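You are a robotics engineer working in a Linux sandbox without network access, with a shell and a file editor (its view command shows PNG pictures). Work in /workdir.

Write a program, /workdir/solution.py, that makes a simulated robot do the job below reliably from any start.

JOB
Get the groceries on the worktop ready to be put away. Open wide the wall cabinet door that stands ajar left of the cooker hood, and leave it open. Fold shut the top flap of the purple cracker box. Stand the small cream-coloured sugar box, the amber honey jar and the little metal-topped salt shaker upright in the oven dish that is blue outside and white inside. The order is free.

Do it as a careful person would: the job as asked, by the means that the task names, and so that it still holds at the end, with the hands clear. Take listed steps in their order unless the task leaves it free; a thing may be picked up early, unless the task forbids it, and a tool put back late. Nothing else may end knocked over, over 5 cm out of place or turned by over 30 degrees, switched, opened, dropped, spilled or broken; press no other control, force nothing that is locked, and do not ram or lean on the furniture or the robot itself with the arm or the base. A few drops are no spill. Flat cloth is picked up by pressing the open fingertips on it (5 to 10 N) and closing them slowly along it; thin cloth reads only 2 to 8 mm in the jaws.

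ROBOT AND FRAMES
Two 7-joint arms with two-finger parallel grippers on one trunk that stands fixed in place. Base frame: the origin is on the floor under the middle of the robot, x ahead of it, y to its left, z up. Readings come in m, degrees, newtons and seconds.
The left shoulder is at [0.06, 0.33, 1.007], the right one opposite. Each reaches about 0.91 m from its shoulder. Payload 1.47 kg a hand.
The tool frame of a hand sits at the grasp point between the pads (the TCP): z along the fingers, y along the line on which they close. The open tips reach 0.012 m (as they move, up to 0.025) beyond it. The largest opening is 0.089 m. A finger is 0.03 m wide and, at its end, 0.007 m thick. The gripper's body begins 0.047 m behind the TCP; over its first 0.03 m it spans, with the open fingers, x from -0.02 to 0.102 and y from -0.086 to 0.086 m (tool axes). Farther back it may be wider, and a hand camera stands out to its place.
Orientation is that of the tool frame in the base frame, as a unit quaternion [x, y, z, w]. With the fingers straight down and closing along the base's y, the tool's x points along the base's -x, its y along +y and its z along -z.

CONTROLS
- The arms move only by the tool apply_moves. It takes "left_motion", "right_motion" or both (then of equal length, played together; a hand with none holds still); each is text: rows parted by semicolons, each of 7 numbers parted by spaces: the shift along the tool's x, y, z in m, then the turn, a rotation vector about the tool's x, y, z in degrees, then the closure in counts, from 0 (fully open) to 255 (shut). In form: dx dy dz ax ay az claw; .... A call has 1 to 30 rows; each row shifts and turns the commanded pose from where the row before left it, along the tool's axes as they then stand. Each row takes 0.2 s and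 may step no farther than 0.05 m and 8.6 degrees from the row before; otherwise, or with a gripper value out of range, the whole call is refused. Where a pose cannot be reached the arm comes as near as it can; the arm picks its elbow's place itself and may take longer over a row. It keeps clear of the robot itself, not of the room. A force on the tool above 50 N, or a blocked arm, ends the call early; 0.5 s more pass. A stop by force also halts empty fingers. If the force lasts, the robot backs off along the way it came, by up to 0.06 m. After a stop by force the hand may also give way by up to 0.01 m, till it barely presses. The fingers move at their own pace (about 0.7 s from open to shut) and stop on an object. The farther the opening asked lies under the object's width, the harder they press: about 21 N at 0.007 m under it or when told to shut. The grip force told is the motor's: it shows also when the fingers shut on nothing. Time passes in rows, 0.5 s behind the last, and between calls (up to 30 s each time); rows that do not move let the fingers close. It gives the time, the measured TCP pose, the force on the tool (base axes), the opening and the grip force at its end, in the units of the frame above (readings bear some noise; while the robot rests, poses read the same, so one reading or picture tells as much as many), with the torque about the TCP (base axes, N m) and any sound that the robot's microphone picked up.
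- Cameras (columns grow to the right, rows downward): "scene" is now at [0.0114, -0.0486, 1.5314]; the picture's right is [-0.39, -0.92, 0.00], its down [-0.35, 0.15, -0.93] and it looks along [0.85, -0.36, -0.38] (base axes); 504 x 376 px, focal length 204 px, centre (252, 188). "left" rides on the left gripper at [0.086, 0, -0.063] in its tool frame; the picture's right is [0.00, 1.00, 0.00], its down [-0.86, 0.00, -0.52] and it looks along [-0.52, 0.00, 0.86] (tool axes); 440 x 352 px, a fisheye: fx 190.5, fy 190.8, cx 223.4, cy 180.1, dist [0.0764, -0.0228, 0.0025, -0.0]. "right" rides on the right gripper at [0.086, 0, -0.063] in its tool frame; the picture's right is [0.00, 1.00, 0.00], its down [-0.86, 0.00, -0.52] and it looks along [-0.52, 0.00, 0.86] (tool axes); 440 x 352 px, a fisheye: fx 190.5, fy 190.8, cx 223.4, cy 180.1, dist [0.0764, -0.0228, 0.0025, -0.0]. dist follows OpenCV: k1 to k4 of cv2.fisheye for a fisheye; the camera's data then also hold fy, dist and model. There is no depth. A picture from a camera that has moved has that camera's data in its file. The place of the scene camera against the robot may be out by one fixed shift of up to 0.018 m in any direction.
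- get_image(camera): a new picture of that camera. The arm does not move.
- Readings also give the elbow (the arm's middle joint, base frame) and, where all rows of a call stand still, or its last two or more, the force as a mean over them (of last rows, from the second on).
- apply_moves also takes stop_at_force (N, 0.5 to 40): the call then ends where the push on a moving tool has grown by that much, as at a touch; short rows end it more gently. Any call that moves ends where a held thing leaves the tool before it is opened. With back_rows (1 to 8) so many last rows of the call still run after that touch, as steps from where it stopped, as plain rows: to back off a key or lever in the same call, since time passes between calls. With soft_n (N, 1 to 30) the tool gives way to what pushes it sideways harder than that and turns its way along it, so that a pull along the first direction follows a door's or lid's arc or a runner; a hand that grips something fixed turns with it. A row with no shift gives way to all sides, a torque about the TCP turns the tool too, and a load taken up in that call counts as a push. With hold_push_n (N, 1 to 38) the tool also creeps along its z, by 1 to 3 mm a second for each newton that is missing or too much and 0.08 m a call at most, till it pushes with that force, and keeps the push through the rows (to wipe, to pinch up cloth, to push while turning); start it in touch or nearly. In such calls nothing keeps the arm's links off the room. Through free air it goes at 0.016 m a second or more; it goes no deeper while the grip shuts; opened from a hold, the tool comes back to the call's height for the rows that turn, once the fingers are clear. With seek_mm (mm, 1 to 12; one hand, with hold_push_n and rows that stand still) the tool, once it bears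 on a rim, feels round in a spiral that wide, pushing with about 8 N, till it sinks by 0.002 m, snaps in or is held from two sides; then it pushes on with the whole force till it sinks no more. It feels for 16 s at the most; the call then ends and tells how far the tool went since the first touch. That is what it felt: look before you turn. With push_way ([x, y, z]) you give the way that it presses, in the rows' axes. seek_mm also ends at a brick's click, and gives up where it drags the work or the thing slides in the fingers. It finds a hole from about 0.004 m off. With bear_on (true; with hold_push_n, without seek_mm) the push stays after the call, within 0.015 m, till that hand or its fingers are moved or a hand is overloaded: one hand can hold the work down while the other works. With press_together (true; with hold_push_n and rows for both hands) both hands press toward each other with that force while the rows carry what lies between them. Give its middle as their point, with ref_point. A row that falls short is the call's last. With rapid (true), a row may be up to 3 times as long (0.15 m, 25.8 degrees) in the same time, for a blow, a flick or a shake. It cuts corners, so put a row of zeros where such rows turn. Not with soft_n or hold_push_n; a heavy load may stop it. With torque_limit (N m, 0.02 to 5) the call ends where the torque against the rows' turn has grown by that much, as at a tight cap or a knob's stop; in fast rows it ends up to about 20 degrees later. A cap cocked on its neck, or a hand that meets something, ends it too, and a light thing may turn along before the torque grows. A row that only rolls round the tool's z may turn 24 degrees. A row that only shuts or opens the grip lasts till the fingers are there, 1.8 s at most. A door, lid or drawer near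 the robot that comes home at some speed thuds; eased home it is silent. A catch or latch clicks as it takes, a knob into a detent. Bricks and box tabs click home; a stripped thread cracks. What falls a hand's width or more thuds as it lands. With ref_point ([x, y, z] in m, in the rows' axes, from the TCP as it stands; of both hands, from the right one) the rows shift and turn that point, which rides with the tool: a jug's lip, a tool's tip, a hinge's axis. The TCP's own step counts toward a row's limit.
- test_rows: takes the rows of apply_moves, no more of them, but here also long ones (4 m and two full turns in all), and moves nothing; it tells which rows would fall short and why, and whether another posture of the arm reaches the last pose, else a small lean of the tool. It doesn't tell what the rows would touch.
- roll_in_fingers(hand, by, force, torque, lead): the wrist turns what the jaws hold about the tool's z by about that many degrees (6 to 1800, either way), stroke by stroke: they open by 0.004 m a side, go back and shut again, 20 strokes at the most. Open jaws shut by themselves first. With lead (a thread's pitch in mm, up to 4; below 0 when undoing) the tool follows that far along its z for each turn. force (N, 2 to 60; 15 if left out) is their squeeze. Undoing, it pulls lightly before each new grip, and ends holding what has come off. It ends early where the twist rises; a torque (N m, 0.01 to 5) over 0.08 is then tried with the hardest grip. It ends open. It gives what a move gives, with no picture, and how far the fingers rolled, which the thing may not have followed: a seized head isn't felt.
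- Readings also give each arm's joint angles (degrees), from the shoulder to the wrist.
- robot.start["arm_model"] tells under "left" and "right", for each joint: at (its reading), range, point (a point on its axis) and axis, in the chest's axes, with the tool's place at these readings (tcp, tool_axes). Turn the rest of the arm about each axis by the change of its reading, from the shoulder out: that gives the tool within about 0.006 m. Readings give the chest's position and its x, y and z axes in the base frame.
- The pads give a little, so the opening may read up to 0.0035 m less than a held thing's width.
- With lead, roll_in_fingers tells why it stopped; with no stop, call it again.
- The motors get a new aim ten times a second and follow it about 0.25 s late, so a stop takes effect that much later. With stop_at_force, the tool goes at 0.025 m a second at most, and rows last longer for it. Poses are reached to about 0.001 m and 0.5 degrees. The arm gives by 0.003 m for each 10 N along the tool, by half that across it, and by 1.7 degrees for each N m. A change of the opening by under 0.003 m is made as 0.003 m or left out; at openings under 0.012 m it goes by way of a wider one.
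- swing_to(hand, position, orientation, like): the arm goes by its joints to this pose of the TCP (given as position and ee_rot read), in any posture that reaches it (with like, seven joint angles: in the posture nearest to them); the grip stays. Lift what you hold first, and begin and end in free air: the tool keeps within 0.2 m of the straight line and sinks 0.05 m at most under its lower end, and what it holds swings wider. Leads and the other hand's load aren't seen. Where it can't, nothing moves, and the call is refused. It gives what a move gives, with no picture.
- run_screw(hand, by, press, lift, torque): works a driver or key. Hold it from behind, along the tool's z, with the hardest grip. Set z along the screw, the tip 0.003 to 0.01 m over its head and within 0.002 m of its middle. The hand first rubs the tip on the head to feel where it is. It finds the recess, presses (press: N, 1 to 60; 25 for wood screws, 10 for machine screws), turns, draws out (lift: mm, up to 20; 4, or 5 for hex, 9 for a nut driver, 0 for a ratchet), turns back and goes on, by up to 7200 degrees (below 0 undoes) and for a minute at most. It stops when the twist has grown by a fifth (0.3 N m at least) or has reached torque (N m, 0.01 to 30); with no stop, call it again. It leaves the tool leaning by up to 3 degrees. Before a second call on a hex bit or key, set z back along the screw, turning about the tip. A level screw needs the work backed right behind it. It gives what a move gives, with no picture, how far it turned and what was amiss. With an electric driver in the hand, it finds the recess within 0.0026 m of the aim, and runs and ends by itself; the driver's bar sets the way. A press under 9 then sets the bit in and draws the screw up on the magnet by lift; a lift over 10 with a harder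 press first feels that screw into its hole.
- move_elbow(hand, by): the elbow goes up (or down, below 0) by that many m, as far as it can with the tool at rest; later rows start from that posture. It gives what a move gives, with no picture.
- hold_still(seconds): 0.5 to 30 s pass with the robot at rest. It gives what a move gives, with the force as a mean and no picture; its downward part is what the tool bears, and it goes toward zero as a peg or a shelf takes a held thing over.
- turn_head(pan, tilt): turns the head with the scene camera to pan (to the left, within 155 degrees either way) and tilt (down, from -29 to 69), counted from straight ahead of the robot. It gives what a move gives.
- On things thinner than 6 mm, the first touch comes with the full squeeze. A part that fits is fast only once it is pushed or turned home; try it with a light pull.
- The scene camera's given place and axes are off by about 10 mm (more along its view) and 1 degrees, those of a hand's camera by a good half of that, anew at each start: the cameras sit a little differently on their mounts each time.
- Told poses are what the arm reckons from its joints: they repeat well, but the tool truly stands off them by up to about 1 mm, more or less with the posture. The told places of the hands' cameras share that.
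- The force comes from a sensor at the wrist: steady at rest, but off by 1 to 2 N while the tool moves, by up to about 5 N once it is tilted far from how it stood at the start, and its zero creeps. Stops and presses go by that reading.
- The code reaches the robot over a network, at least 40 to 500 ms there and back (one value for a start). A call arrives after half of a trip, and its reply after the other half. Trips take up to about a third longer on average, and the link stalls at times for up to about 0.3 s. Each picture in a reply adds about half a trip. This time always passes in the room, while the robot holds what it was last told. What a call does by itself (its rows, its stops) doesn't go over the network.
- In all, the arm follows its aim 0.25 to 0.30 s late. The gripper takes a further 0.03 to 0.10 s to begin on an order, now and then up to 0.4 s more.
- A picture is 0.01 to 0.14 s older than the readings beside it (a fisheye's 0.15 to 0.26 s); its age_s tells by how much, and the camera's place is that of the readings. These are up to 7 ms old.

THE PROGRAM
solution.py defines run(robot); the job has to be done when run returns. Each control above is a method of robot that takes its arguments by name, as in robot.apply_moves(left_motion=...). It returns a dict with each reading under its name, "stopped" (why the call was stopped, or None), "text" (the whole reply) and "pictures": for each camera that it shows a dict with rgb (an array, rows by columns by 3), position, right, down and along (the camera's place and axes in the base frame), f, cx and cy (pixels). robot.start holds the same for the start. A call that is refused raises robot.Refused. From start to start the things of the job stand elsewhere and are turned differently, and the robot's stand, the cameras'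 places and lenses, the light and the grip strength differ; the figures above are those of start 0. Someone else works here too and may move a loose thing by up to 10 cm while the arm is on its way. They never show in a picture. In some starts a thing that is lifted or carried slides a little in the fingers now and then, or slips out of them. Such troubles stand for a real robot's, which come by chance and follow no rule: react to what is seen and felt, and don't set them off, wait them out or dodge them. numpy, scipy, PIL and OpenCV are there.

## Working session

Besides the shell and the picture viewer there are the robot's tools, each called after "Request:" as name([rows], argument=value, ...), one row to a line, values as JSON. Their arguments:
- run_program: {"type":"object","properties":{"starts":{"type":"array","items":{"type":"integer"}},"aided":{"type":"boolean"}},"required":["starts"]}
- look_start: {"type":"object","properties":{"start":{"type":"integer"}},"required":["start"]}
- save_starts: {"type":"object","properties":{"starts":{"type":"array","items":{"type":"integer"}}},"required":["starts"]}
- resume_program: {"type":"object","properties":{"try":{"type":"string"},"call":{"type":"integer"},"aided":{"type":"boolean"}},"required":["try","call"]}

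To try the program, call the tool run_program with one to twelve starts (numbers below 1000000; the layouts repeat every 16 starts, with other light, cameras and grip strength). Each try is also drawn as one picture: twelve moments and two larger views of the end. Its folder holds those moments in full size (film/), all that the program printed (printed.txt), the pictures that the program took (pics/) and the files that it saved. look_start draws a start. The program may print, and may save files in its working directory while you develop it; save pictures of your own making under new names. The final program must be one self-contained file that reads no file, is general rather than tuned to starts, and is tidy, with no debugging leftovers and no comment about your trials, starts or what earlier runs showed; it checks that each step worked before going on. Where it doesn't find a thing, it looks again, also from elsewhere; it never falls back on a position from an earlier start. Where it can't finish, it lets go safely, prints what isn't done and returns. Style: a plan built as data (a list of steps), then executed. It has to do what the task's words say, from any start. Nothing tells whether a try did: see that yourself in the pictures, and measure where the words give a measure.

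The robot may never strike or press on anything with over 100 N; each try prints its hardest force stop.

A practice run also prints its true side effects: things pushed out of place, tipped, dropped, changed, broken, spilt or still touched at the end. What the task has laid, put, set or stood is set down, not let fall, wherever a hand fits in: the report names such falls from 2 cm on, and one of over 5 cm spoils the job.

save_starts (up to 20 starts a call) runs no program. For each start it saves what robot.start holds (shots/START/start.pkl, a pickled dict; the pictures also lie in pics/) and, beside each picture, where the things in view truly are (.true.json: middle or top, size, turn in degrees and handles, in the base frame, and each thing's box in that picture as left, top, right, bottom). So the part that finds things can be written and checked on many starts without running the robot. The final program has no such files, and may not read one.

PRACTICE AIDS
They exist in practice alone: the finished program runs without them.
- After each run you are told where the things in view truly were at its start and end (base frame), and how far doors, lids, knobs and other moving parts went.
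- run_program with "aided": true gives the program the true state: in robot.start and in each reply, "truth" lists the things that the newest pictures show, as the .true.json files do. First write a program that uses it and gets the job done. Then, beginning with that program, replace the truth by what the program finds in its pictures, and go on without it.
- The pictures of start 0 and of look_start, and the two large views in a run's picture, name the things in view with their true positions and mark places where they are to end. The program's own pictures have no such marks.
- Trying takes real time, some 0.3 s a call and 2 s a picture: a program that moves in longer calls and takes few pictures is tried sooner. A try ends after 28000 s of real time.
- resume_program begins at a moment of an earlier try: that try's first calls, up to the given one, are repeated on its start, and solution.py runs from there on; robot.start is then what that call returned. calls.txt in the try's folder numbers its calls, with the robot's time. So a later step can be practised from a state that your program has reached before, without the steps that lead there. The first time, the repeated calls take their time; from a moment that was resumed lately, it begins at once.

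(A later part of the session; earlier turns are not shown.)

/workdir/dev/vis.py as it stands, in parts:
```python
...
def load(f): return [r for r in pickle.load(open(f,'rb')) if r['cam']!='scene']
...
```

```bash
cd /workdir/dev; cat p3_planning.py
```

```text
# -------------------------------------------------------------------- planning

LEAST_GAP, EASY_GAP = 0.005, 0.045
STAND_OFF = 0.09            # from where a grasp is looked at and approached
APPROACH, RELEASE = 0.030, 0.018    # how much wider than a thing the fingers open for these
OVER_RIM = 0.080            # height above the worktop at which a thing enters the dish
HOPELESS = 100.0            # the cost of what cannot be done


def risk(gaps):
    """The cost of passing something that closely."""
    return np.where(gaps > LEAST_GAP, np.exp(-np.abs(gaps) / 0.007), HOPELESS)


def strain(joints):
    """The cost of postures with a twisted upper arm, forearm or wrist."""
    return 0.02 * ((np.degrees(joints[..., [2, 4, 6]]) / [70, 70, 120]) ** 4).sum(axis=-1)


def detours(arm, start, goal):
    """Batches of ways from the start to the goal, each more roundabout than the last."""
    def around(pose, other):
        inward = unit((arm.shoulder - where(pose)) * [1, 1, 0])
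        offsets = np.array([0 * Z, 0.04 * Z, 0.09 * Z, 0.15 * Z, -0.09 * pose[:3, 2],
                            0.08 * Z + 0.12 * inward, 0.19 * Z + 0.08 * inward,
                            -0.07 * Z + 0.06 * inward])
        bearing = heading_of(-inward)
        swung = about(arm.shoulder, bearing - heading_of(where(other) - arm.shoulder)) @ other
        squared = about(where(pose), bearing - hand_heading(pose)) @ pose
        rolled = shift(0.1 * Z) @ pose @ turn(Z, np.array([-90, 90]))
        return np.concatenate([shift(offsets) @ pose, [swung, squared, shift(0.08 * Z) @ squared], rolled])

    yield [goal]
    first, last = around(start, goal), around(goal, start)
    i, j = grid(range(len(first)), range(len(last)))
    yield [first[i], last[j], goal]
    chance = np.random.default_rng(0)
    for scatter in (0.5, 1.0):
        count = 120
        middle = between(start, goal, 0.5)
        offsets = chance.uniform([-0.2, -0.25, -0.1], [0.15, 0.25, 0.25], (count, 3))
        headings, leans = chance.uniform(-90, 90, count), chance.uniform(-40, 40, count)
        vias = (shift(scatter * offsets) @ about(where(middle), scatter * headings)
                @ middle @ turn(Y, scatter * leans))
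        yield [chance.choice(first, count), vias, chance.choice(last, count), goal]


def way_costs(arm, postures, on_tool, solids):
    """The length of each way (steps, n, 7), counted manifold where it is tight. A way that
    comes too near a solid, and nearer than the arm now is, costs infinitely much."""
    now, body = arm.body(arm.joints, on_tool), arm.body(postures, on_tool)
    gaps = np.array([clearance(body, [solid]).reshape(postures.shape[:-1]) for solid in solids])
    least = np.array([np.minimum(clearance(now, [solid]) - 0.001, LEAST_GAP) for solid in solids])
    strides = np.linalg.norm(np.diff(where(arm.tools(postures)), axis=0), axis=-1)
    crowding = np.maximum(1 - gaps.min(axis=0)[1:] / EASY_GAP, 0) ** 2
    return np.where((gaps.min(axis=1) < least).any(axis=0), np.inf, (strides * (1 + 40 * crowding)).sum(axis=0))


def sway(tools, goal):
    """How much farther the tool leans on each way (steps, n) than it has to, in radians."""
    leans = np.arccos(np.clip(tools[..., 2, :3] @ goal[2, :3], -1, 1))
    return leans.max(axis=0) - leans[0]


def find_route(arm, goal, onward, on_tool, solids, loaded):
    """A short way to the goal that keeps well clear of the solids, keeps a load steady and
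    leaves the arm untwisted and able to go on through the onward poses, or None."""
    start, best, lowest = arm.pose, None, np.inf
    for ways, good_enough in zip(detours(arm, start, goal), (0.05, 0.4, 1.0, np.inf)):
        ways = np.stack(np.broadcast_arrays(start[None], *ways))
        postures, able = arm.rehearse(ways[1:])
        able &= arm.rehearse([ways[-1], *onward], postures[-1])[1]
        costs = (way_costs(arm, postures, on_tool, solids) + 8 * strain(postures[-1])
                 + loaded * sway(arm.tools(postures), goal) - np.linalg.norm(where(goal) - where(start)))
        costs[~able] = np.inf
        if costs.min() < lowest:
            best, lowest = ways[:, np.argmin(costs)], costs.min()
        if lowest < good_enough:
            break
    return None if best is None else [pose for pose, before in zip(best[1:], best)
                                      if not np.allclose(pose, before)]


def find_swing(arm, goal, onward, on_tool, solids):
    """Where the tool has no straight ways: postures through which the joints bring it to
    the goal, clear of the solids, or None."""
    start, end = arm.joints, arm.posture(goal[None])[0]
    if not arm.rehearse([goal, *onward], end)[1][0]:
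        return None
    chance, count = np.random.default_rng(0), 300
    for _ in range(3):
        shares = np.sort(chance.uniform(size=(2, count, 7)), axis=0)
        scatter = chance.normal(size=(2, count, 7)) * chance.uniform(0, 0.5, (count, 1))
        vias = np.clip(start + (end - start) * shares + scatter, arm.limits[0] + 0.2, arm.limits[1] - 0.2)
        ways = np.stack(np.broadcast_arrays(start, *vias, end))
        postures = np.concatenate([np.linspace(*ends, 20) for ends in zip(ways, ways[1:])])
        costs = way_costs(arm, postures, on_tool, solids)
        if np.isfinite(costs.min()):
            return list(ways[1:, np.argmin(costs)])
    return None


def find_retreat(arm, solids):
    """The farthest pose straight back and up from the tool's that there is room for."""
    back, up = (np.outer(lengths, Z) for lengths in grid((STAND_OFF, 0.06, 0.03, 0), (0.03, 0)))
    goals = shift(up) @ arm.pose @ shift(-back)
    postures, able = arm.rehearse([goals], stride=0.01)
    clear = np.isfinite(way_costs(arm, postures, hand_balls(arm.opening), solids))
    return next(iter(goals[able & clear]), arm.pose)


def upright(pose):
    return pose[2, 2] > 0.5


def spread(name, wider):
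    return min(SHAPES[name][1] + wider, FULL_OPENING)


def grasps(name, lying):
    """The tool poses, in a thing's own frame, that hold it well, and their tilts."""
    length, _, height, radius = SHAPES[name]
    if lying:
        heading, tilt = grid((0, 180), (-65, -55, -45, -35, 35, 45, 55, 65))
        top, short = 0.85 * length / 2, max(0.004, 0.031 - length / 2) * np.sign(tilt)
    elif radius:
        heading, tilt = grid(np.arange(0, 360, 15), (20, 35, 45, 55, 65))
        top, short = 0.85 * radius, 0.004
    else:
        heading, tilt = grid((0, 180), (-15, 0, 10, 20, 30, 40, 50, 60, 70))
        top, short = length / 2, 0.012 * np.clip(tilt / 30, -1, 1)
    sin, cos = np.abs(np.sin(np.radians(tilt))), np.cos(np.radians(tilt))
    depth = np.minimum((0.042 - (top - np.abs(short)) * sin) / cos, 0.036)
    return turn(Z, heading) @ tool_pose(vector(-short, 0, height / 2 - depth), 0, tilt), tilt


def in_dish(kitchen, name):
    """Whether the thing stands upright on the dish's floor."""
    pose = np.linalg.inv(kitchen.things[DISH]) @ kitchen.things[name]
    return upright(pose) and bool(np.all(np.abs(where(pose)[:2]) < DISH_ROOM))


def above(place, name):
    """From where a thing is lowered to its place."""
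    return shift(Z * (WORKTOP + OVER_RIM + SHAPES[name][2] / 2 - place[..., 2, 3:])) @ place


@dataclass
class Pickups:
    """The grasps by which a thing can be taken where it is."""
    holds: np.ndarray
    tilts: np.ndarray
    costs: np.ndarray
    hindrance: dict         # the further cost while another thing still stands in its place

    def best(self, tilt, others):
        """The cost and the grasp that is best at that tilt, with those others still there."""
        costs = self.costs + sum(self.hindrance[other] for other in others)
        pick = np.argmin(np.where(self.tilts == tilt, costs, np.inf))
        return costs[pick], self.holds[pick]


def pickups(arm, kitchen, name, others):
    holds, tilts = grasps(name, not upright(kitchen.things[name]))
    tools = kitchen.things[name] @ holds
    hand, gripping = hand_balls(spread(name, APPROACH)), hand_balls(spread(name, 0))
    before = tools @ shift(-STAND_OFF * Z)
    postures, able = arm.rehearse([before, tools, shift(0.04 * Z) @ tools], arm.posture(before))
    worktop, *fixed = kitchen.solids(without=[name, *others])
    costs = (risk(arm.gaps(postures, hand, fixed).min(axis=0))
             + risk(arm.gaps(postures, gripping, [worktop]).min(axis=0) + 0.003) / 4
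             + risk(arm.spare_reach(tools) + 0.012) + strain(postures[-1])
             + HOPELESS * ~(able & (np.abs(tools[:, 2, 1]) < 0.14) & (tools[:, 2, 2] < 0)))
    hindrance = {other: risk(arm.gaps(postures, hand, [kitchen.solid(other)]).min(axis=0))
                 for other in others}
    return Pickups(holds, tilts, costs, hindrance)


@dataclass
class Setdowns:
    """The poses in which a thing can be set down, each with the tool's pose and tilt."""
    poses: np.ndarray
    tools: np.ndarray
    tilts: np.ndarray
    costs: np.ndarray


def room_costs(arm, name, poses, holds, solids):
    """How tight it is for the thing in each pose, and for the hand that holds it."""
    body = carried(shift(Z * 0.02) @ poses, skin(name))
    beside = [solid for solid in solids if solid.top > DISH_FLOOR + 0.01]
    return (risk(clearance(carried(poses @ holds, hand_balls(spread(name, RELEASE))), solids))
            + risk(clearance(body, beside) - 0.004)
            + risk(arm.spare_reach(above(poses, name) @ holds) + 0.012))


def lowering_costs(arm, name, poses, holds, solids):
    """How hard it is for the arm to lower the thing into each pose and to draw back."""
    tools, hovers = poses @ holds, above(poses, name) @ holds
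    postures, able = arm.rehearse([hovers, tools, tools @ shift(-STAND_OFF * Z)], arm.posture(hovers))
    gaps = arm.gaps(postures, hand_balls(spread(name, RELEASE)), solids).min(axis=0)
    return strain(postures[0]) + risk(gaps) + HOPELESS * ~able


def setdowns(arm, kitchen, name, others, taking, spots):
    """For each of the spots, the best few ways to stand the thing there."""
    tilts, kinds = np.unique(taking.tilts, return_index=True)
    spot, kind, aside = grid(range(len(spots)), range(len(kinds)), np.arange(-60, 61, 15))
    holds = taking.holds[kinds][kind]
    yaw = heading_of(spots[spot] - arm.shoulder) + aside - hand_heading(holds)
    poses = standing(name, spots[spot, 0], spots[spot, 1], yaw, kitchen.floor(spots)[spot])
    solids = kitchen.solids(without=[name, *others])
    costs = (room_costs(arm, name, poses, holds, solids)
             + 0.02 * (aside / 45) ** 2 + 0.02 * ((np.abs(tilts[kind]) - 35) / 25) ** 2)
    promise = costs + np.array([taking.best(tilt, [])[0] for tilt in tilts])[kind]
    ranks = np.argsort(promise.reshape(len(spots), -1), axis=1).argsort(axis=1).ravel()
    some = np.argsort(ranks + 10 * np.minimum(promise, 5))[:150]
    poses, holds = poses[some], holds[some]
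    return Setdowns(poses, poses @ holds, tilts[kind][some],
                    costs[some] + lowering_costs(arm, name, poses, holds, solids))


def spots_in_dish(kitchen):
    return apply(kitchen.things[DISH],
                 vector(*grid(np.linspace(-0.096, 0.096, 13), np.linspace(-0.06, 0.06, 9)), 0))


def spots_on_worktop(arm, kitchen):
    """Spots beside the dish that are within easy reach."""
    spots = apply(kitchen.cabinet, vector(*grid(FRONT_EDGE + np.arange(0.08, 0.4, 0.03),
                                                np.arange(0.08, 0.8, 0.04)), 0))
    distances = np.linalg.norm((spots - arm.shoulder)[:, :2], axis=1)
    return spots[(np.abs(distances - 0.5) < 0.1) & (kitchen.floor(spots) == WORKTOP)]


@dataclass
class Transfer:
    """Which thing is taken by which grasp, and where it is set down."""
    name: str
    grasp: np.ndarray
    place: np.ndarray
    cost: float


def plan_transfers(arm, kitchen, orders, spots, held=None):
    """The order (one of those given), grasps and places that leave the widest gaps all
    round. If a grasp is held, it is that of the first thing."""
    names, taking, setting = orders[0], {}, {}
    for name in names:
        others = [other for other in names if other != name]
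        if held is not None and name == names[0]:
            taking[name] = Pickups(held[None], np.array([35]), np.zeros(1), dict.fromkeys(others, 0))
        else:
            taking[name] = pickups(arm, kitchen, name, others)
        setting[name] = setdowns(arm, kitchen, name, others, taking[name], spots)

    def crowding(earlier, later):
        balls = np.hstack([carried(setting[later].poses, skin(later)),
                           carried(setting[later].tools, hand_balls(spread(later, RELEASE)))])
        return np.array([risk(clearance(balls, [Solid(pose, *SHAPES[earlier])]) - 0.002)
                         for pose in setting[earlier].poses], np.float32)

    def alone(name, waiting):
        ways = setting[name]
        picks = {tilt: taking[name].best(tilt, waiting)[0] for tilt in set(ways.tilts)}
        hand = carried(ways.tools, hand_balls(spread(name, RELEASE)))
        return (ways.costs + [picks[tilt] for tilt in ways.tilts]
                + sum(risk(clearance(hand, [kitchen.solid(other)])) for other in waiting))

    pairs = {pair: crowding(*pair)
             for pair in {pair for order in orders for pair in itertools.combinations(order, 2)}}
    plans = []
    for order in orders:
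        axes = set(range(len(order)))
        costs = [alone(name, order[i + 1:]) for i, name in enumerate(order)]
        total = np.float32(0)
        for i, name in enumerate(order):
            cost = np.expand_dims(costs[i].astype(np.float32), tuple(axes - {i}))
            for j in range(i):
                cost = cost + np.expand_dims(pairs[order[j], name], tuple(axes - {i, j}))
            total = total + np.minimum(cost, HOPELESS) * np.float32(0.8 ** i)
        picks = np.unravel_index(np.argmin(total), total.shape)
        transfers = []
        for i, (name, pick) in enumerate(zip(order, picks)):
            grasp = taking[name].best(setting[name].tilts[pick], order[i + 1:])[1]
            cost = costs[i][pick] + sum(pairs[order[j], name][picks[j], pick] for j in range(i))
            transfers.append(Transfer(name, grasp, setting[name].tools[pick] @ np.linalg.inv(grasp), cost))
        plans.append((total[picks], transfers))
    return min(plans, key=lambda plan: plan[0])[1]


def plan_turning(arm, kitchen, name, spots):
    """How to take a lying thing by its foot and lay it down with its top towards the arm."""
    pose, flip = kitchen.things[name], turn(X, 180)
    taking = pickups(arm, replace(kitchen, things={**kitchen.things, name: pose @ flip}), name, [])
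    pick, spot, aside = grid(np.argsort(taking.costs)[:3], range(len(spots)), (-120, -90, 90, 120))
    turns = heading_of(spots[spot] - arm.shoulder) + aside - heading_of(pose[:3, 2])
    places = shift((spots[spot] - where(pose)) * [1, 1, 0]) @ about(where(pose), turns) @ pose
    lifted, by_top, solids = shift(0.012 * Z) @ places, taking.holds[pick], kitchen.solids([name])
    costs = (taking.costs[pick] + lowering_costs(arm, name, lifted, flip @ by_top, solids)
             + sum(room_costs(arm, name, lifted, holds, solids) for holds in (by_top, flip @ by_top)))
    best = np.argmin(costs)
    return Transfer(name, flip @ by_top[best], places[best], costs[best])


def ways_to_move(arm, kitchen, order, held):
    """Transfers of the first of the things, best first: into the dish, leaving room for
    the others; else to a handier pose on the worktop, upright or at least turned round."""
    name, spots = order[0], spots_on_worktop(arm, kitchen)
    yield plan_transfers(arm, kitchen, [order], spots_in_dish(kitchen), held)[0]
    if held is None:
        interim, = plan_transfers(arm, kitchen, [(name,)], spots)
        if np.abs(interim.place - kitchen.things[name])[:3, 2:].max() > 0.02:
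            yield interim
        if not upright(kitchen.things[name]):
            yield plan_turning(arm, kitchen, name, spots)


def plan_door_push(arm, kitchen):
    """Shut fingers reach behind the door's free edge and swing it round. Returns the tool's
    pose as a function of the door's angle, the fingertips' depth behind the door's outer
    face and the way they are drawn back."""
    def pushing(lag, lean, tilt):
        def pose(angle, behind=0.028, back=0.0):
            slant = lean + lag * (angle - kitchen.door_angle)
            depth = behind - 0.04 * np.tan(np.radians(np.minimum(slant, 0)))
            tips = tool_pose(vector(depth, DOOR_WIDTH - 0.04, 0.035), -90 - slant, tilt)
            return kitchen.door(angle) @ tips @ shift(-(fingertip(0) + back) * Z)
        return pose

    choices = grid((0.0, 0.3, 0.6, 0.8, 1.0), (-30, -20, -10, 0), (88, 96, 104))
    pose, start = pushing(*choices), kitchen.door_angle
    before = pose(start, 0.06, 0.08)
    arc = [pose(angle) for angle in np.linspace(start, DOOR_STOP + 6, 8)]
    postures, able = arm.rehearse([before, pose(start, 0.06), *arc, pose(90, 0.05, 0.06)],
                                  arm.posture(before))
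    gaps = arm.gaps(postures, hand_balls(0), kitchen.solids(without=["door"])).min(axis=0)
    spare = np.min([arm.spare_reach(tools) for tools in arc], axis=0)
    costs = (risk(gaps) + risk(spare) + strain(postures).max(axis=0) + HOPELESS * ~able
             + 0.02 * (choices[1] / 10) ** 2)
    if costs.min() >= HOPELESS:
        raise NoWay("the door is out of reach")
    return pushing(*np.transpose(choices)[np.argmin(costs)])
```

```bash
cd /workdir/dev; cat p4b_finding.py; cat p9_spy.py
```

```text
# --------------------------------------------------------------------- finding

FAINT, CLEAR = 0.12, 0.55   # the quality of a sighting that just counts, and of a plain one


@dataclass
class Surface:
    """Points strewn evenly over a thing, in an order that makes any first few a fair sample."""
    points: np.ndarray
    normals: np.ndarray
    materials: np.ndarray

    @classmethod
    def of(cls, density, parts):
        """Each part is a solid, its size at the foot against that at the top, and the
        materials of its ends, sides, top and underside (None where they never show)."""
        chance, faces = np.random.default_rng(0), []
        for solid, taper, end, side, top, underside in parts:
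            ring, outward = rounded_outline(solid.length, solid.width, solid.radius, 0.0005)
            count = int(len(ring) * 0.0005 * solid.height * density)
            pick, rise = chance.integers(len(ring), size=count), chance.uniform(size=(count, 1))
            walls = ring[pick] * (taper + (1 - taper) * rise) + Z * solid.height * (rise - 0.5)
            slope = (1 - taper) * (ring * outward).sum(axis=1, keepdims=True) / solid.height
            flat = chance.uniform(-0.5, 0.5, (int(solid.length * solid.width * density), 3))
            flat = flat * [solid.length, solid.width, 0]
            flat = flat[replace(solid, pose=np.eye(4)).distance(flat) < 0]
            facing, ends = unit(outward - Z * slope)[pick], np.abs(outward[pick, 0]) > 0.7
            for points, normals, material in [(walls[ends], facing[ends], end),
                                              (walls[~ends], facing[~ends], side),
                                              (flat + Z * solid.height / 2, Z, top),
                                              (flat * taper - Z * solid.height / 2, -Z, underside)]:
                if material:
                    faces.append((apply(solid.pose, points),
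                                  np.broadcast_to(normals, points.shape) @ solid.pose[:3, :3].T,
                                  np.full(len(points), list(MATERIALS).index(material))))
        order = chance.permutation(sum(len(face[0]) for face in faces))
        return cls(*[np.concatenate(column)[order] for column in zip(*faces)])


@lru_cache(maxsize=None)
def surface(name, flap_angle):
    """What a thing looks like, in its own frame."""
    length, width, height, radius = SHAPES[name]

    def slab(foot, top, *size, x=0.0):
        size = size or (length, width, radius)
        return Solid(shift([x, 0, (foot + top - height) / 2]), *size[:2], top - foot, size[2])

    def disc(foot, top, across):
        return slab(foot, top, across, across, across / 2)

    flap = shift([length / 2, 0, height / 2]) @ turn(Y, flap_angle)
    return Surface.of(*{
        SUGAR: (1.2e5, [(slab(0, height), 1, "carton", "carton", "carton top", "carton")]),
        HONEY: (2e5, [(slab(0, 0.078), 1, "jar", "jar", None, "jar"),
                      (disc(0.078, 0.085, 0.058), 1.2, "jar", "jar", None, None),
                      (disc(0.085, height, 0.06), 1, "gilt", "gilt", "gilt", None)]),
        SALT: (4e5, [(disc(0.003, 0.064, 0.036), 1.05, "salt", "salt", None, "salt"),
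                     (disc(0.064, 0.08, 0.038), 1, "chrome", "chrome", None, None),
                     (disc(0.08, height, 0.02), 1.9, "chrome", "chrome", "chrome", None)]),
        DISH: (6e4, [(slab(0, 0.056), 0.9, "enamel", "enamel", None, None),
                     (slab(0.056, height, 0.293, 0.213, 0.028), 1, None, None, "glaze", None),
                     *[(slab(0.05, 0.057, 0.025, 0.11, 0.01, x=x), 1, None, None, "enamel", None)
                       for x in (-0.162, 0.162)]]),
        CRACKERS: (8e4, [(slab(0, height), 1, "print", "packet", "lining" if flap_angle > 45 else None, None),
                         (Solid.block(flap, (-length, -width / 2, 0), (0, width / 2, 0.001)),
                          1, None, None, "flap", "lining"),
                         (Solid.block(flap, (-length, -width / 2, -0.015), (0.001 - length, width / 2, 0)),
                          1, "flap" if flap_angle else None, None, None, None)]),
    }[name])


def evidence(view, kitchen, name):
    """For each material, how far each pixel speaks for it (1) or for what the kitchen would
    show without the named thing (-1); and which pixels have a say."""
    x, y, _ = np.moveaxis(apply(np.linalg.inv(kitchen.cabinet), view.on_worktop()), -1, 0)
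    zones = {"glaze": False, "shaded glaze": False,
             "wall": x > WALL, "floor": x < FRONT_EDGE, "hob": y < HOB_EDGE}
    heard = view.free & (np.abs(x - FRONT_EDGE) > 0.012)
    for other, pose in kitchen.things.items():
        if other != name:
            covered = view.covered(apply(pose, surface(other, kitchen.flap_angle).points), 2)
            if other == DISH:
                mouth, bottom = (
                    view.covered(apply(pose, rounded_outline(*(2 * DISH_ROOM + more), 0.03, 0.01)[0] + Z * z), 0)
                    for more, z in ((0.02, 0.03), (-0.02, -0.024)))
                zones.update({"glaze": mouth & bottom, "shaded glaze": mouth})
                covered &= ~mouth
            heard &= ~covered
    usual = np.select(list(zones.values()), [view.likelihoods[material] for material in zones],
                      view.likelihoods["worktop"])
    likelihoods = np.array(list(view.likelihoods.values()))
    return (likelihoods - usual) / (likelihoods + usual) * heard, heard


def match(looks, poses, views, votes, count=None):
    """For the thing in each pose, summed over the views: the evidence within its outline,
    in all and on average, and the share of it that shows."""
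    points, normals, materials = looks.points[:count], looks.normals[:count], looks.materials[:count]
    score, agreement, shown = np.zeros((3, len(poses)))
    for part in np.array_split(np.arange(len(poses)), 1 + len(poses) * len(points) // 200000):
        placed = apply(poses[part], points)
        for view, (vote, heard) in zip(views, votes):
            eyes = apply(np.linalg.inv(poses[part]), where(view.pose)[None])[:, 0]
            ranges = (eyes ** 2).sum(axis=1, keepdims=True) - 2 * eyes @ points.T + (points ** 2).sum(axis=1)
            sizes = np.maximum(eyes @ normals.T - (points * normals).sum(axis=1), 0) / ranges ** 1.5
            pixels = np.clip(view.project(placed) + 0.5, 0, np.subtract(heard.shape[::-1], 1))
            column, row = np.moveaxis(pixels.astype(int), -1, 0)
            total, whole = (sizes * vote[materials, row, column]).sum(axis=1), sizes.sum(axis=1) + 1e-9
            score[part] += total
            agreement[part] += total / whole
            shown[part] += (sizes * heard[row, column]).sum(axis=1) / whole
    return score, agreement, shown


def climb(score, start, steps):
    """The numbers near the start that score best, sought in ever finer steps."""
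    moves = np.unique(np.transpose(grid(*[(-step, 0, step) for step in steps])), axis=0)
    for fineness in (1, 1, 0.7, 0.5, 0.35, 0.25, 0.15, 0.1):
        trials = start + moves * fineness
        start = trials[np.argmax(score(trials))]
    return start


def stances(name):
    """The ways a thing can rest, upright first."""
    ways = [np.eye(4), turn(Y, 90), turn(X, 90)]
    return ways[:{SUGAR: 3, HONEY: 2, SALT: 2}.get(name, 1)]


def possible(kitchen, name, poses):
    """Whether the thing would be on the worktop in those poses, and not inside another."""
    length, width, height, _ = SHAPES[name]
    radius = min(length, width, height) / 2
    core = np.column_stack([vector(0, 0, np.linspace(-1, 1, 3) * (height / 2 - radius)), [radius] * 3])
    on_worktop = apply(np.linalg.inv(kitchen.cabinet), where(poses))[:, 0] > FRONT_EDGE
    if name not in GROCERIES:
        return on_worktop
    return on_worktop & (clearance(carried(poses, core), kitchen.solids([name, "door"])) > -0.01)


@dataclass
class Sighting:
    pose: np.ndarray
    score: float
    agreement: float
    shown: float

    @property
    def quality(self):
        return self.agreement / max(self.shown, 1e-6)


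def assess(kitchen, name, views):
    """How well the views bear out the thing's known pose."""
    pose, votes = kitchen.things[name], [evidence(view, kitchen, name) for view in views]
    return Sighting(pose, *np.ravel(match(surface(name, kitchen.flap_angle), pose[None], views, votes)))


def locate(kitchen, name, views, centre, span, stance):
    """The best pose of the thing in that stance, within the span of the centre."""
    looks, votes = surface(name, kitchen.flap_angle), [evidence(view, kitchen, name) for view in views]

    def poses(numbers):
        x, y, yaw = numbers.T
        floor = kitchen.floor(vector(x, y, 0)) if name in GROCERIES else WORKTOP
        return shift(vector(x, y, floor + Solid(stance, *SHAPES[name]).top)) @ turn(Z, yaw) @ stance

    def likeliest(trials, count, keep):
        agreement = match(looks, poses(trials), views, votes, count)[1]
        return trials[np.lexsort([-agreement, ~possible(kitchen, name, poses(trials))])[:keep]]

    def score(trials):
        return match(looks, poses(trials), views, votes)[0]

    spacing = 0.008 if name in GROCERIES else 0.016
    sweep = 180 if not upright(stance) else 0 if name in (HONEY, SALT) else 90
    xs, ys = (middle + spacing * np.arange(-(reach // spacing), reach // spacing + 1)
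              for middle, reach in zip(centre, span))
    trials = likeliest(np.transpose(grid(xs, ys, [0])), 60, 500)
    trials = np.concatenate([trials + Z * yaw for yaw in range(-sweep, sweep + 1, 15)])
    trials = likeliest(likeliest(trials, 80, 600), 500, 40)
    found = climb(score, trials[np.argmax(score(trials))], (spacing / 2, spacing / 2, min(sweep, 7)))
    return Sighting(poses(found), *np.ravel(match(looks, poses(found[None]), views, votes)))


def search(kitchen, name, views):
    """The thing's pose anywhere on the worktop and in any stance, or None."""
    middle = where(kitchen.cabinet @ shift([(FRONT_EDGE + WALL) / 2, 0.5, 0]))
    sightings = [locate(kitchen, name, views, middle, (0.35, 0.7), stance) for stance in stances(name)]
    sightings = [each for each in sightings if each.agreement > 1 and each.quality > 2 * FAINT]
    if not sightings:
        return None
    return max(sightings, key=lambda each: each.score * (1.15 if upright(each.pose) else 1)).pose


def measure_flap(kitchen, views):
    """The angle at which the cracker box's flap stands open."""
    pose, votes = kitchen.things[CRACKERS], [evidence(view, kitchen, CRACKERS) for view in views]
    return max(range(0, 121, 30),
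               key=lambda angle: match(surface(CRACKERS, angle), pose[None], views, votes)[0][0])


def contrast(views, images, inside, outside):
    """How much brighter the images are at the inside points than at the outside ones."""
    total = 0
    for view, image in zip(views, images):
        both = np.dstack([image, view.free])
        first, second = sample(both, view.project(inside)), sample(both, view.project(outside))
        step = np.clip(first[..., 0] - second[..., 0], -0.3, 1)
        total = total + (step * (first[..., 1] + second[..., 1] == 2)).mean(axis=-1)
    return total


def find_cabinet(views):
    """The cabinet's frame, from where the worktop's wood ends: at the wall, at the
    front and at the hob, which lies under the cooker hood."""
    woods = [view.likelihoods["worktop"] / sum(view.likelihoods[material] for material in
                                               ("worktop", "hob", "floor", "wall")) for view in views]
    along, height = np.linspace(0, 1, 24), WORKTOP - CABINET_BOTTOM
    edges = np.vstack([vector(WALL, 0.7 * along, height), vector(FRONT_EDGE, 0.7 * along, height),
                       vector(FRONT_EDGE + 0.6 * along, HOB_EDGE, height)])
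    inward = np.repeat([-X, X, Y], len(along), axis=0)

    def frames(numbers):
        return shift(vector(numbers[..., 0], numbers[..., 1], CABINET_BOTTOM)) @ turn(Z, numbers[..., 2])

    def score(numbers, bands=(0.003, 0.008, 0.02)):
        return sum(contrast(views, woods, apply(frames(numbers), edges + band * inward),
                            apply(frames(numbers), edges - band * inward)) for band in bands)

    trials = np.transpose(grid(np.arange(0.4, 1.0, 0.02), np.arange(-1.1, -0.4, 0.02), range(-12, 13, 3)))
    best = climb(score, trials[np.argmax(score(trials, [0.025]))], (0.01, 0.01, 1.5))
    return frames(best) if score(best) > 0.6 * len(views) else None


def find_door(views, cabinet):
    """The door's angle, from the outline of its bright face, and how clearly that shows."""
    along, angles = np.linspace(0.03, 0.97, 24), np.arange(8, 120, 0.5)
    edges = np.vstack([vector(0, DOOR_WIDTH * along, 0), vector(0, DOOR_WIDTH, 0.3 * along)])
    inward = np.repeat([Z, -Y], len(along), axis=0)
    doors, scores = cabinet @ turn(Z, angles), 0
    for view in views:
        behind = apply(np.linalg.inv(doors), where(view.pose)[None])[:, 0, 0] > 0
        faces = doors @ shift(vector(DOOR_THICKNESS * behind, 0, 0))
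        light = np.log(view.rgb.mean(axis=-1) + 8)
        for band in (0.004, 0.008):
            scores += contrast([view], [light], apply(faces, edges + band * inward),
                               apply(faces, edges - band * inward)) / (2 * len(views))
    return angles[np.argmax(scores)], scores.max()


# ------------------------------------------------------------ development spy
import pickle, sys, time, copy, traceback
np.set_printoptions(precision=3, suppress=True, linewidth=200)
RECORD, TRUTH, _run = [], {}, run


class Spy:
    def __init__(self, robot):
        self._robot, self.start, self.Refused, self.t = robot, robot.start, robot.Refused, 0
        self.note(robot.start)

    def note(self, reply):
        self.last = reply
        for t in reply.get('truth') or []:
            old = TRUTH.get(t['name'])
            if old and t['name'] in SHAPES and np.linalg.norm(np.subtract(old['centre'], t['centre'])) > 0.006:
                print('      truth', t['name'], old['centre'], '->', t['centre'], 'tilt', t['tilt'])
            TRUTH[t['name']] = t

    def __getattr__(self, name):
        def call(**kw):
            reply = getattr(self._robot, name)(**kw)
            self.note(reply); self.t = reply.get('t', self.t)
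            sound = [line for line in reply['text'].split('\n') if 'sound' in line.lower() or 'click' in line or 'thud' in line]
            if reply['stopped'] or sound:
                print('    %.0fs' % self.t, name, (reply['stopped'] or '')[:90], sound)
            return reply
        return call


def _error(name, pose):
    t = TRUTH.get(name)
    if not t: return ''
    yaw = (heading_of(pose[:3, 0]) - t['yaw'] - (90 if name == CRACKERS else 0) + 90) % 180 - 90
    return 'err %s%s%s' % (((where(pose) - t['centre']) * 1000).round().astype(int), '' if name in (HONEY, SALT) else ' %.0f°' % yaw, '' if upright(pose) == (t['tilt'] < 45) else ' WRONG STANCE')


def _wrap(owner, name, after):
    inner = getattr(owner, name) if owner else globals()[name]
    def outer(*a, **k):
        t0 = time.time(); r = inner(*a, **k); after(r, time.time() - t0, *a, **k); return r
    setattr(owner, name, outer) if owner else globals().__setitem__(name, outer)


def _looked(view, dt, job, arm):
    stack = [f.name for f in traceback.extract_stack()][-7:-2]
    pic = dict(job.robot.last['pictures'][arm.hand]); pic['rgb'] = np.uint8(pic['rgb'])
    RECORD.append(dict(tag=' '.join(n for n in stack if n not in ('outer', 'run', 'carry_out', 'tour') and n[0] != '<'), cam=arm.hand, pic=pic, tool=arm.pose, opening=arm.opening, t=job.robot.t,
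                       balls=np.vstack([e.body(e.joints, hand_balls(e.opening))[0] for e in (job.left, job.right)]), mount=arm.mount,
                       truth=job.robot.last.get('truth') or [], alltruth=dict(TRUTH), kitchen=copy.deepcopy(vars(job.kitchen))))


_wrap(Job, 'look', _looked)
_wrap(None, 'locate', lambda s, dt, k, n, v, c, span, w: (span[0] < .2 or s.agreement > .6) and print('  %s[%d] %-11s %s%s q%.2f s%.1f x%.3f %s' % ('locate' if span[0] < .2 else 'search', len(RECORD) - 1, n, where(s.pose)[:2], '' if upright(s.pose) else ' LYING', s.quality, s.shown, s.score / 1e4, _error(n, s.pose))))
_wrap(None, 'assess', lambda s, dt, k, n, v: print('  assess[%d] %-11s q%.2f s%.1f %s' % (len(RECORD) - 1, n, s.quality, s.shown, _error(n, s.pose))))
_wrap(None, 'measure_flap', lambda a, dt, *r: print('  flap', a, 'true', TRUTH.get('cracker box flap', {}).get('now')))
_wrap(None, 'find_door', lambda a, dt, *r: print('  door[%d] %.1f %.2f' % (len(RECORD) - 1, *a), 'true', TRUTH.get('middle wall cabinet right door', {}).get('now')))
_wrap(None, 'find_cabinet', lambda c, dt, *r: print('  cabinet', None if c is None else (where(c), heading_of(c[:3, 0]).round(1)), TRUTH.get('middle wall cabinet right door', {}).get('pivot')))
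_wrap(None, 'calibrate', lambda m, dt, *r: print('  mount', where(m) * 1000, turn_of(m)))
_wrap(Job, 'plan_transfer', lambda t, dt, job, n, *a: print('PLAN %.0fs %s cost %.2f tilt %.0f heading %.0f -> %.0f' % (job.robot.t, n, t.cost, np.degrees(np.arccos(-t.grasp[2, 2])), hand_heading(job.kitchen.things[n] @ t.grasp), hand_heading(t.place @ t.grasp))))
_wrap(Arm, 'grip', lambda r, dt, arm, o: 0.02 < arm.opening and o < arm.opening - 0.004 and print('    grip %.4f -> %.4f %.0f N' % (o, arm.opening, arm.read('grasp_force'))))


def run(robot):
    sys.stdout = open('log.txt', 'w', buffering=1)
    t0 = time.process_time(); spy = Spy(robot)
    try:
        _run(spy)
    except BaseException:
        print(traceback.format_exc()); raise
    finally:
        print('END sim %.0fs cpu %.0fs' % (spy.t, time.process_time() - t0))
        pickle.dump(RECORD, open('record.pkl', 'wb'))


_wrap(Arm, 'swing', lambda r, dt, arm, *p: print('SWING', [np.degrees(q).round() for q in p]))
```

```bash
cd /workdir/dev; cat p5_job.py
```

```text
# ----------------------------------------------------------------------- steps

# From where each hand looks over the worktop (place, heading and tilt): first as a rule,
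# then if something is still missing.
LOOKOUTS = {
    "right": ([((0.35, -0.33, 1.26), 0, 42), ((0.35, -0.58, 1.26), -15, 48),
               ((0.53, -0.46, 1.24), 15, 60), ((0.54, -0.17, 1.25), 0, 48),
               ((0.36, -0.08, 1.27), 30, 40)],
              [((0.52, 0.0, 1.27), 20, 35), ((0.64, -0.28, 1.22), 0, 50),
               ((0.52, -0.64, 1.23), 25, 45), ((0.32, -0.46, 1.23), 0, 25),
               ((0.32, -0.2, 1.23), 10, 25)]),
    "left": ([((0.50, 0.44, 1.28), -45, 52), ((0.34, 0.14, 1.29), -15, 48),
              ((0.31, 0.36, 1.28), -15, 52)],
             [((0.55, 0.2, 1.3), -20, 35), ((0.42, 0.52, 1.27), -60, 55),
              ((0.30, 0.33, 1.28), 0, 35)]),
}
WIDE_OPEN = 88              # the least angle at which the door counts as wide open


class Job:
    """The robot at work in the kitchen."""

    def __init__(self, robot):
        self.robot, self.kitchen = robot, Kitchen()
        self.left, self.right = Arm(robot, "left"), Arm(robot, "right")
        self.order = list(GROCERIES)
        self.load = None            # the Transfer of the thing in the right hand
        self.set_down = set()       # the things that the hand has stood in the dish

    # Moving

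    def go(self, arm, goal, onward=(), stride=0.035):
        """Takes the hand, with what it holds, round everything to the goal, in a
        posture from which it can go on through the onward poses."""
        if (goal[2, 2] > 0.34) != (arm.pose[2, 2] > 0.34):
            rests = [tool_pose([0.48, arm.shoulder[1], 1.26], 0, 58),
                     tool_pose([0.42, arm.shoulder[1], 1.34], 0, 116)]
            first, second = rests[::-1] if arm.pose[2, 2] > 0.34 else rests
            self.go(arm, first)
            arm.relax()
            arm.move(second)
        on_tool, loaded = hand_balls(arm.opening), arm is self.right and self.load is not None
        if loaded:
            on_tool = np.vstack([on_tool, carried(np.linalg.inv(self.load.grasp), skin(self.load.name))])
        solids = self.kitchen.solids(without=[self.load.name] if loaded else [])
        if route := find_route(arm, goal, onward, on_tool, solids, loaded):
            arm.move(*route, stride=stride)
        elif not loaded and (postures := find_swing(arm, goal, onward, on_tool, solids)):
            arm.swing(*postures)
        else:
            raise NoWay(f"the {arm.hand} arm has no clear way")

    def rest(self, arm):
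        """Brings the hand up in front of its shoulder, with the arm untwisted."""
        self.go(arm, tool_pose([0.48, arm.shoulder[1], 1.26], 0, 58))
        arm.relax()

    def wake(self):
        """Turns the hands round so that their cameras face the worktop."""
        for arm in (self.right, self.left):
            if abs(hand_heading(arm.pose)) > 120:
                side, place = np.sign(arm.shoulder[1]), where(arm.pose)
                arm.move(tool_pose(place + [0, 0, 0.01], -120 * side, 0),
                         tool_pose(place + [0.03, 0, 0.04], 0, 25) @ turn(Z, 50 * side), stride=0.04)

    # Looking

    def look(self, arm):
        arm.wait(0.5)
        picture = self.robot.get_image(camera=arm.hand)["pictures"][arm.hand]
        balls = np.vstack([each.body(each.joints, hand_balls(each.opening))[0]
                           for each in (self.left, self.right)])
        return View(picture, np.eye(4) if arm.mount is None else arm.mount, arm.pose, balls)

    def tour(self, arm, lookouts):
        """Views from those of the lookouts that the hand can get to."""
        views = []
        for lookout in lookouts:
            with suppress(NoWay):
                self.go(arm, tool_pose(*lookout), stride=0.04)
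                views.append(self.look(arm))
        if not views:
            raise NoWay(f"the {arm.hand} hand gets to no lookout")
        return views

    def survey(self, names=(DISH, CRACKERS, SUGAR, HONEY, SALT)):
        """Finds the things anew; it looks from further places for those that it misses."""
        views = {self.right: [], self.left: []}
        finders = {name: self.left if name == CRACKERS else self.right for name in names}
        for further in (0, 1):
            for arm in views:
                if any(finders[name] is arm for name in names):
                    arm.grip(0)
                    views[arm] += self.tour(arm, LOOKOUTS[arm.hand][further])
                    if arm.mount is None:
                        arm.mount = calibrate(views[arm])
                    if self.kitchen.cabinet is None:
                        self.kitchen.cabinet = find_cabinet(views[arm])
            if self.kitchen.cabinet is not None:
                names = [name for name in names if not self.find(name, views[finders[name]])]

    def find(self, name, views):
        """Searches the whole worktop for the thing, unless it stands where it was set down."""
        kitchen = self.kitchen
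        if self.stands_in_dish(name):
            known = assess(kitchen, name, views)
            if known.shown < 1 or known.quality > FAINT:
                return True
        pose = search(kitchen, name, views)
        if pose is None:
            kitchen.things.pop(name, None)
            return False
        kitchen.things[name] = pose
        if name == CRACKERS:
            kitchen.flap_angle = measure_flap(kitchen, views)
        return True

    def nearby(self, name, views):
        """The best sighting of the thing near its known pose, and how far that is from it."""
        known = self.pose_of(name)
        sighting = locate(self.kitchen, name, views, where(known), (0.12, 0.12), shift(-where(known)) @ known)
        return sighting, np.abs(carried(sighting.pose, skin(name)) - carried(known, skin(name))).max()

    def track(self, name, views):
        """Finds the thing again near where it was, and tells how far it has moved."""
        sighting, distance = self.nearby(name, views)
        if sighting.shown < 0.15 or sighting.quality < FAINT:
            raise Setback(f"the {name} is no longer where it was")
        self.kitchen.things[name] = sighting.pose
        return distance

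    def has_moved(self, name, views):
        """Whether the views clearly show the thing beside its known place."""
        known = assess(self.kitchen, name, views)
        if known.shown < 0.15:
            return False
        sighting, distance = self.nearby(name, views)
        return (distance > 0.015 and sighting.shown > 0.15 and known.score < 0.8 * sighting.score
                and sighting.quality > max(known.quality + 0.12, CLEAR))

    def pose_of(self, name):
        if name not in self.kitchen.things:
            raise Setback(f"the {name} was not found")
        return self.kitchen.things[name]

    def look_at_door(self):
        """Measures the door's angle, from further places if it does not show clearly."""
        if self.kitchen.cabinet is None:
            raise Setback("the cabinet was not found")
        x, y, _ = where(self.kitchen.cabinet)
        self.right.grip(0)
        views = []
        for offsets in ((0.42, 0.22), (0.55, 0.32, 0.1)):
            views += self.tour(self.right, [((max(x - 0.33, 0.35), y + offset, 1.32), -70 * offset, 122)
                                            for offset in offsets])
            angle, clarity = find_door(views, self.kitchen.cabinet)
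            if clarity > 0.2:
                self.kitchen.door_angle = angle
                return
        raise Setback("the door does not show clearly")

    # The flap

    def flap_is_shut(self):
        return CRACKERS in self.kitchen.things and self.kitchen.flap_angle == 0

    def fold_flap(self):
        """A fingertip sweeps the flap forward and down, and presses its tab home."""
        arm = self.left

        def fingertip_at(angle, lift):
            length, _, height, _ = SHAPES[CRACKERS]
            hinge = self.pose_of(CRACKERS) @ shift([length / 2, 0, height / 2])
            tip = apply(turn(Y, angle), np.array([-0.046 * X]))[0] + lift * Z
            return fingertip_on(hinge @ tool_pose(tip, 0, 35))

        arm.grip(0)
        for _ in range(3):
            self.go(arm, fingertip_at(60, 0.1) @ shift([-0.07, 0, 0]) @ turn(Y, 15))
            views = [self.look(arm)]
            self.go(arm, fingertip_at(60, 0.09))
            if self.track(CRACKERS, [*views, self.look(arm)]) < 0.015:
                break
        start = max(self.kitchen.flap_angle + 30, 100)
        arm.move(fingertip_at(start, 0.04),
                 *[fingertip_at(angle, 0.004) for angle in np.linspace(start, 8, 6)], stride=0.006)
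        if not arm.move(fingertip_at(0, -0.012), stride=0.0015, feel=4):
            raise Setback("the finger missed the flap")
        arm.move(fingertip_at(0, 0.03), fingertip_at(60, 0.09), stride=0.015)
        self.survey([CRACKERS])

    # The groceries

    def stands_in_dish(self, name):
        return (name in self.set_down and {name, DISH} <= set(self.kitchen.things)
                and in_dish(self.kitchen, name))

    def choose_order(self):
        names = [name for name in GROCERIES if name in self.kitchen.things]
        if names and DISH in self.kitchen.things:
            transfers = plan_transfers(self.right, self.kitchen, list(itertools.permutations(names)),
                                       spots_in_dish(self.kitchen))
            self.order = [transfer.name for transfer in transfers] + sorted(set(GROCERIES) - set(names))

    def plan_transfer(self, name, held=None):
        """How to bring the thing into the dish, leaving room for those that are to follow."""
        self.pose_of(name), self.pose_of(DISH)
        waiting = [other for other in self.order if other != name and other in self.kitchen.things
                   and not self.stands_in_dish(other)]
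        for transfer in ways_to_move(self.right, self.kitchen, (name, *waiting), held):
            if transfer.cost < HOPELESS / 4:
                return transfer
        raise NoWay(f"there is no way to bring the {name} into the dish")

    def pick_up(self, name):
        arm, things = self.right, self.kitchen.things
        tolerance = 0.008 if upright(self.pose_of(name)) else 0.016
        for attempt in range(4):
            arm.grip(spread(name, APPROACH))
            transfer = self.plan_transfer(name)
            grasp = things[name] @ transfer.grasp
            self.go(arm, grasp @ shift(-STAND_OFF * Z), [grasp, shift(0.03 * Z) @ grasp])
            views = [self.look(arm)]
            if self.track(name, views) > tolerance:
                continue
            if attempt == 0 and any(self.has_moved(other, views) for other in things
                                    if other != name and not self.stands_in_dish(other)):
                self.survey()
                continue
            arm.move(things[name] @ transfer.grasp @ shift(-STAND_OFF / 2 * Z), stride=0.015)
            if self.track(name, [self.look(arm)]) < tolerance:
                break
            arm.move(arm.pose @ shift(-STAND_OFF / 2 * Z), stride=0.015)
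        else:
            raise Setback(f"the {name} does not stay in one place")
        grasp = things[name] @ transfer.grasp
        if arm.move(grasp @ shift(-0.04 * Z), grasp, stride=0.005, feel=6):
            raise Setback(f"the fingers bumped into something by the {name}")
        self.set_down.discard(name)
        arm.grip(0)
        if abs(arm.opening - SHAPES[name][1] + 0.002) > 0.006:
            raise Setback(f"the fingers did not close on the {name}")
        arm.grip(arm.opening - 0.008)
        self.load = replace(transfer, place=things[name])
        arm.move(shift(0.02 * Z) @ grasp, stride=0.007)
        return transfer

    def carry(self, place):
        """Brings the load to just above the place."""
        tool = place @ self.load.grasp
        self.go(self.right, above(place, self.load.name) @ self.load.grasp,
                [tool, tool @ shift(-STAND_OFF * Z)], stride=0.018)

    def put_down(self, place):
        """Lowers the load till it stands (sooner, if it has slid down in the fingers),
        lets go of it and draws the hand back."""
        arm, name = self.right, self.load.name
        tool = place @ self.load.grasp
        if arm.move(shift(0.044 * Z) @ tool, stride=0.005, feel=5):
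            raise Setback(f"something is in the way of the {name}")
        if not arm.move(shift(-0.03 * Z) @ tool, stride=0.002, feel=3.5) and not arm.holding:
            raise Setback(f"the {name} has slipped from the fingers")
        arm.grip(spread(name, RELEASE))
        self.load, self.kitchen.things[name] = None, place
        arm.move(arm.pose @ shift(-STAND_OFF * Z), stride=0.012)

    def pat(self, name):
        """Presses a box's flap home, since the pads lift it when the box slides between them."""
        arm = self.right
        top = where(self.pose_of(name)) + Z * SHAPES[name][2] / 2
        touching = fingertip_on(shift(top - where(arm.pose)) @ arm.pose)
        arm.grip(0)
        self.go(arm, shift(0.035 * Z) @ touching, [touching])
        if not arm.move(shift(-0.01 * Z) @ touching, stride=0.002, feel=3.5):
            raise Setback(f"the {name} does not stand where it was set down")
        arm.move(shift(0.035 * Z) @ touching, stride=0.012)

    def stand_in_dish(self, name):
        arm = self.right
        self.rest(arm)
        transfer = self.pick_up(name)
        for _ in range(3):
            self.carry(transfer.place)
            self.kitchen.things[name] = arm.pose @ np.linalg.inv(transfer.grasp)
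            views = [self.look(arm)]
            if not self.has_moved(DISH, views):
                break
            if self.set_down:
                raise Setback(f"the {DISH} has been moved")
            self.track(DISH, views)
            transfer = self.plan_transfer(name, transfer.grasp)
        self.put_down(transfer.place)
        self.set_down.add(name)
        views = [self.look(arm)]
        if name == SUGAR and upright(transfer.place):
            self.pat(name)
        self.rest(arm)
        if assess(self.kitchen, name, [*views, self.look(arm)]).quality < FAINT:
            self.survey([DISH, SUGAR, HONEY, SALT])

    # The door

    def door_is_open(self):
        return (self.kitchen.door_angle or 0) >= WIDE_OPEN

    def open_door(self):
        """The shut fingers reach behind the door's edge and swing it round to its stop."""
        arm, kitchen = self.right, self.kitchen
        self.look_at_door()
        pushing, start = plan_door_push(arm, kitchen), kitchen.door_angle
        self.go(arm, pushing(start, 0.06, 0.08), [pushing(angle) for angle in np.linspace(start, DOOR_STOP, 8)])
        if arm.move(pushing(start, 0.06), stride=0.005, feel=6):
            raise Setback("the fingers did not get behind the door")
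        if not arm.move(*[pushing(angle) for angle in np.linspace(start, 90, 12)], stride=0.005, feel=8):
            arm.move(*[pushing(DOOR_STOP + more) for more in (-5, 0, 5)], stride=0.002, feel=4)
        eased = arm.pose @ np.linalg.inv(pushing(DOOR_STOP)) @ pushing(DOOR_STOP - 10, 0.05)
        arm.move(eased, eased @ shift(-0.06 * Z), stride=0.015)
        kitchen.door_angle = DOOR_STOP
        self.look_at_door()

    # Setbacks

    def let_go(self):
        """Puts back what the hand still holds, and draws both hands clear."""
        arm = self.right
        with suppress(Setback):
            arm.wait(1.0)
            if self.load and arm.holding:
                arm.move(shift(0.02 * Z) @ arm.pose, stride=0.01)
                self.carry(self.load.place)
                self.put_down(self.load.place)
        with suppress(Setback):
            if self.load and arm.holding:
                arm.move(shift(Z * (WORKTOP + 0.02 - arm.pose[2, 3])) @ arm.pose, stride=0.003, feel=3.5)
        if self.load:
            self.kitchen.things.pop(self.load.name, None)
            self.load = None
        for arm in (self.left, self.right):
            with suppress(Setback):
                if arm.opening > 0.01:
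                    arm.grip(FULL_OPENING)
                if not 1.2 < arm.pose[2, 3] < 1.4:
                    arm.move(find_retreat(arm, self.kitchen.solids()), stride=0.012)


@dataclass
class Step:
    aim: str
    is_done: Callable[[], bool]
    do: Callable[[], None]
    tries: int = 3


def make_plan(job):
    """The job as a list of steps."""
    return [Step("fold the cracker box's flap shut", job.flap_is_shut, job.fold_flap),
            *[Step(f"stand the {name} in the oven dish", partial(job.stands_in_dish, name),
                   partial(job.stand_in_dish, name), tries=6) for name in job.order],
            Step("open the cabinet door wide", job.door_is_open, job.open_door)]


def carry_out(job, step):
    """Tries the step till it is done, clearing up and looking again after each setback."""
    for _ in range(step.tries):
        if step.is_done():
            return
        try:
            step.do()
        except Setback as setback:
            print(f"Setback in trying to {step.aim}: {setback}.")
            job.let_go()
            with suppress(Setback):
                job.survey()
            if isinstance(setback, NoWay):
                return


def run(robot):
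    job = Job(robot)
    with suppress(Setback):
        job.wake()
        job.survey()
        job.look_at_door()
        job.rest(job.right)
        job.choose_order()
    plan = make_plan(job)
    for _ in range(3):
        for step in plan:
            carry_out(job, step)
        with suppress(Setback):
            job.survey()
        if all(step.is_done() for step in plan):
            break
    for step in plan:
        print("Done:" if step.is_done() else "NOT DONE:", step.aim)
```

```bash
cd /workdir/dev; ls -la /tmp/first.pkl /tmp/*.py | head -60; cat build.sh; python3 - <<'E'
import pickle
d=pickle.load(open('/tmp/first.pkl','rb'))
print(type(d),len(d))
k=list(d)[0]; print(list(d)); v=d[k]; print(type(v), len(v))
if isinstance(v,dict): print(v.keys())
else:
    for e in v: print(type(e), len(e) if hasattr(e,'__len__') else '')
E
```

```text
-rw-r--r-- 1 agent agent       636 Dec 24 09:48 /tmp/b1.py
-rw-r--r-- 1 agent agent       844 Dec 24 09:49 /tmp/b2.py
-rw-r--r-- 1 agent agent      2556 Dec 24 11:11 /tmp/b3.py
-rw-r--r-- 1 agent agent      3593 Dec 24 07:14 /tmp/c.py
-rw-r--r-- 1 agent agent       582 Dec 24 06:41 /tmp/d.py
-rw-r--r-- 1 agent agent       566 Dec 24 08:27 /tmp/d1.py
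-rw-r--r-- 1 agent agent      1715 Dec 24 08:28 /tmp/d2.py
-rw-r--r-- 1 agent agent       575 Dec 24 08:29 /tmp/d3.py
-rw-r--r-- 1 agent agent       721 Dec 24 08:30 /tmp/d4.py
-rw-r--r-- 1 agent agent       876 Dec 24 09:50 /tmp/d5.py
-rw-r--r-- 1 agent agent       963 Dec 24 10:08 /tmp/d6.py
-rw-r--r-- 1 agent agent      1074 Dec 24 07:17 /tmp/e.py
-rw-r--r-- 1 agent agent      1246 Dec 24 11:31 /tmp/fg.py
-rw-r--r-- 1 agent agent      1045 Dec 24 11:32 /tmp/fg2.py
-rw-r--r-- 1 agent agent 111400338 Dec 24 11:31 /tmp/first.pkl
-rw-r--r-- 1 agent agent      1602 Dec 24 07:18 /tmp/g.py
-rw-r--r-- 1 agent agent      1103 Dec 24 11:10 /tmp/ly.py
-rw-r--r-- 1 agent agent       916 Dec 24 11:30 /tmp/mv.py
-rw-r--r-- 1 agent agent      9480 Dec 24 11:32 /tmp/p4a_old.py
-rw-r--r-- 1 agent agent       324 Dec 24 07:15 /tmp/show.py
-rw-r--r-- 1 agent agent      1113 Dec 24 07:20 /tmp/t1.py
-rw-r--r-- 1 agent agent       674 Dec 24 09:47 /tmp/t10.py
-rw-r--r-- 1 agent agent       670 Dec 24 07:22 /tmp/t2.py
-rw-r--r-- 1 agent agent       716 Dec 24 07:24 /tmp/t3.py
-rw-r--r-- 1 agent agent       587 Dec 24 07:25 /tmp/t4.py
-rw-r--r-- 1 agent agent      1027 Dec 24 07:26 /tmp/t5.py
-rw-r--r-- 1 agent agent      1214 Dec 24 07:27 /tmp/t6.py
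-rw-r--r-- 1 agent agent      1402 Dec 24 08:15 /tmp/t7.py
-rw-r--r-- 1 agent agent      1148 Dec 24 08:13 /tmp/t8.py
-rw-r--r-- 1 agent agent      1185 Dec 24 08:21 /tmp/t9.py
cd /workdir; cat dev/p1_geometry.py dev/p2_arm.py dev/p3_planning.py dev/p4a_views.py dev/p4b_finding.py dev/p5_job.py > dev/clean.py
if [ "$1" = spy ]; then cat dev/clean.py dev/p9_spy.py > solution.py; else cp dev/clean.py solution.py; fi
python3 -c "import solution"
<class 'dict'> 34
['011_start20', '011_start21', '011_start23', '011_start27', '011_start28', '011_start29', '012_start32', '012_start33', '012_start34', '012_start35', '012_start40', '012_start41', '012_start47', '013_start49', '013_start52', '013_start53', '013_start57', '013_start62', '014_start100', '014_start101', '014_start102', '014_start103', '014_start104', '014_start105', '014_start106', '014_start107', '018_start108', '018_start109', '018_start110', '018_start111', '018_start112', '018_start113', '018_start114', '018_start115']
<class 'dict'> 2
dict_keys(['recs', 'mounts'])
```

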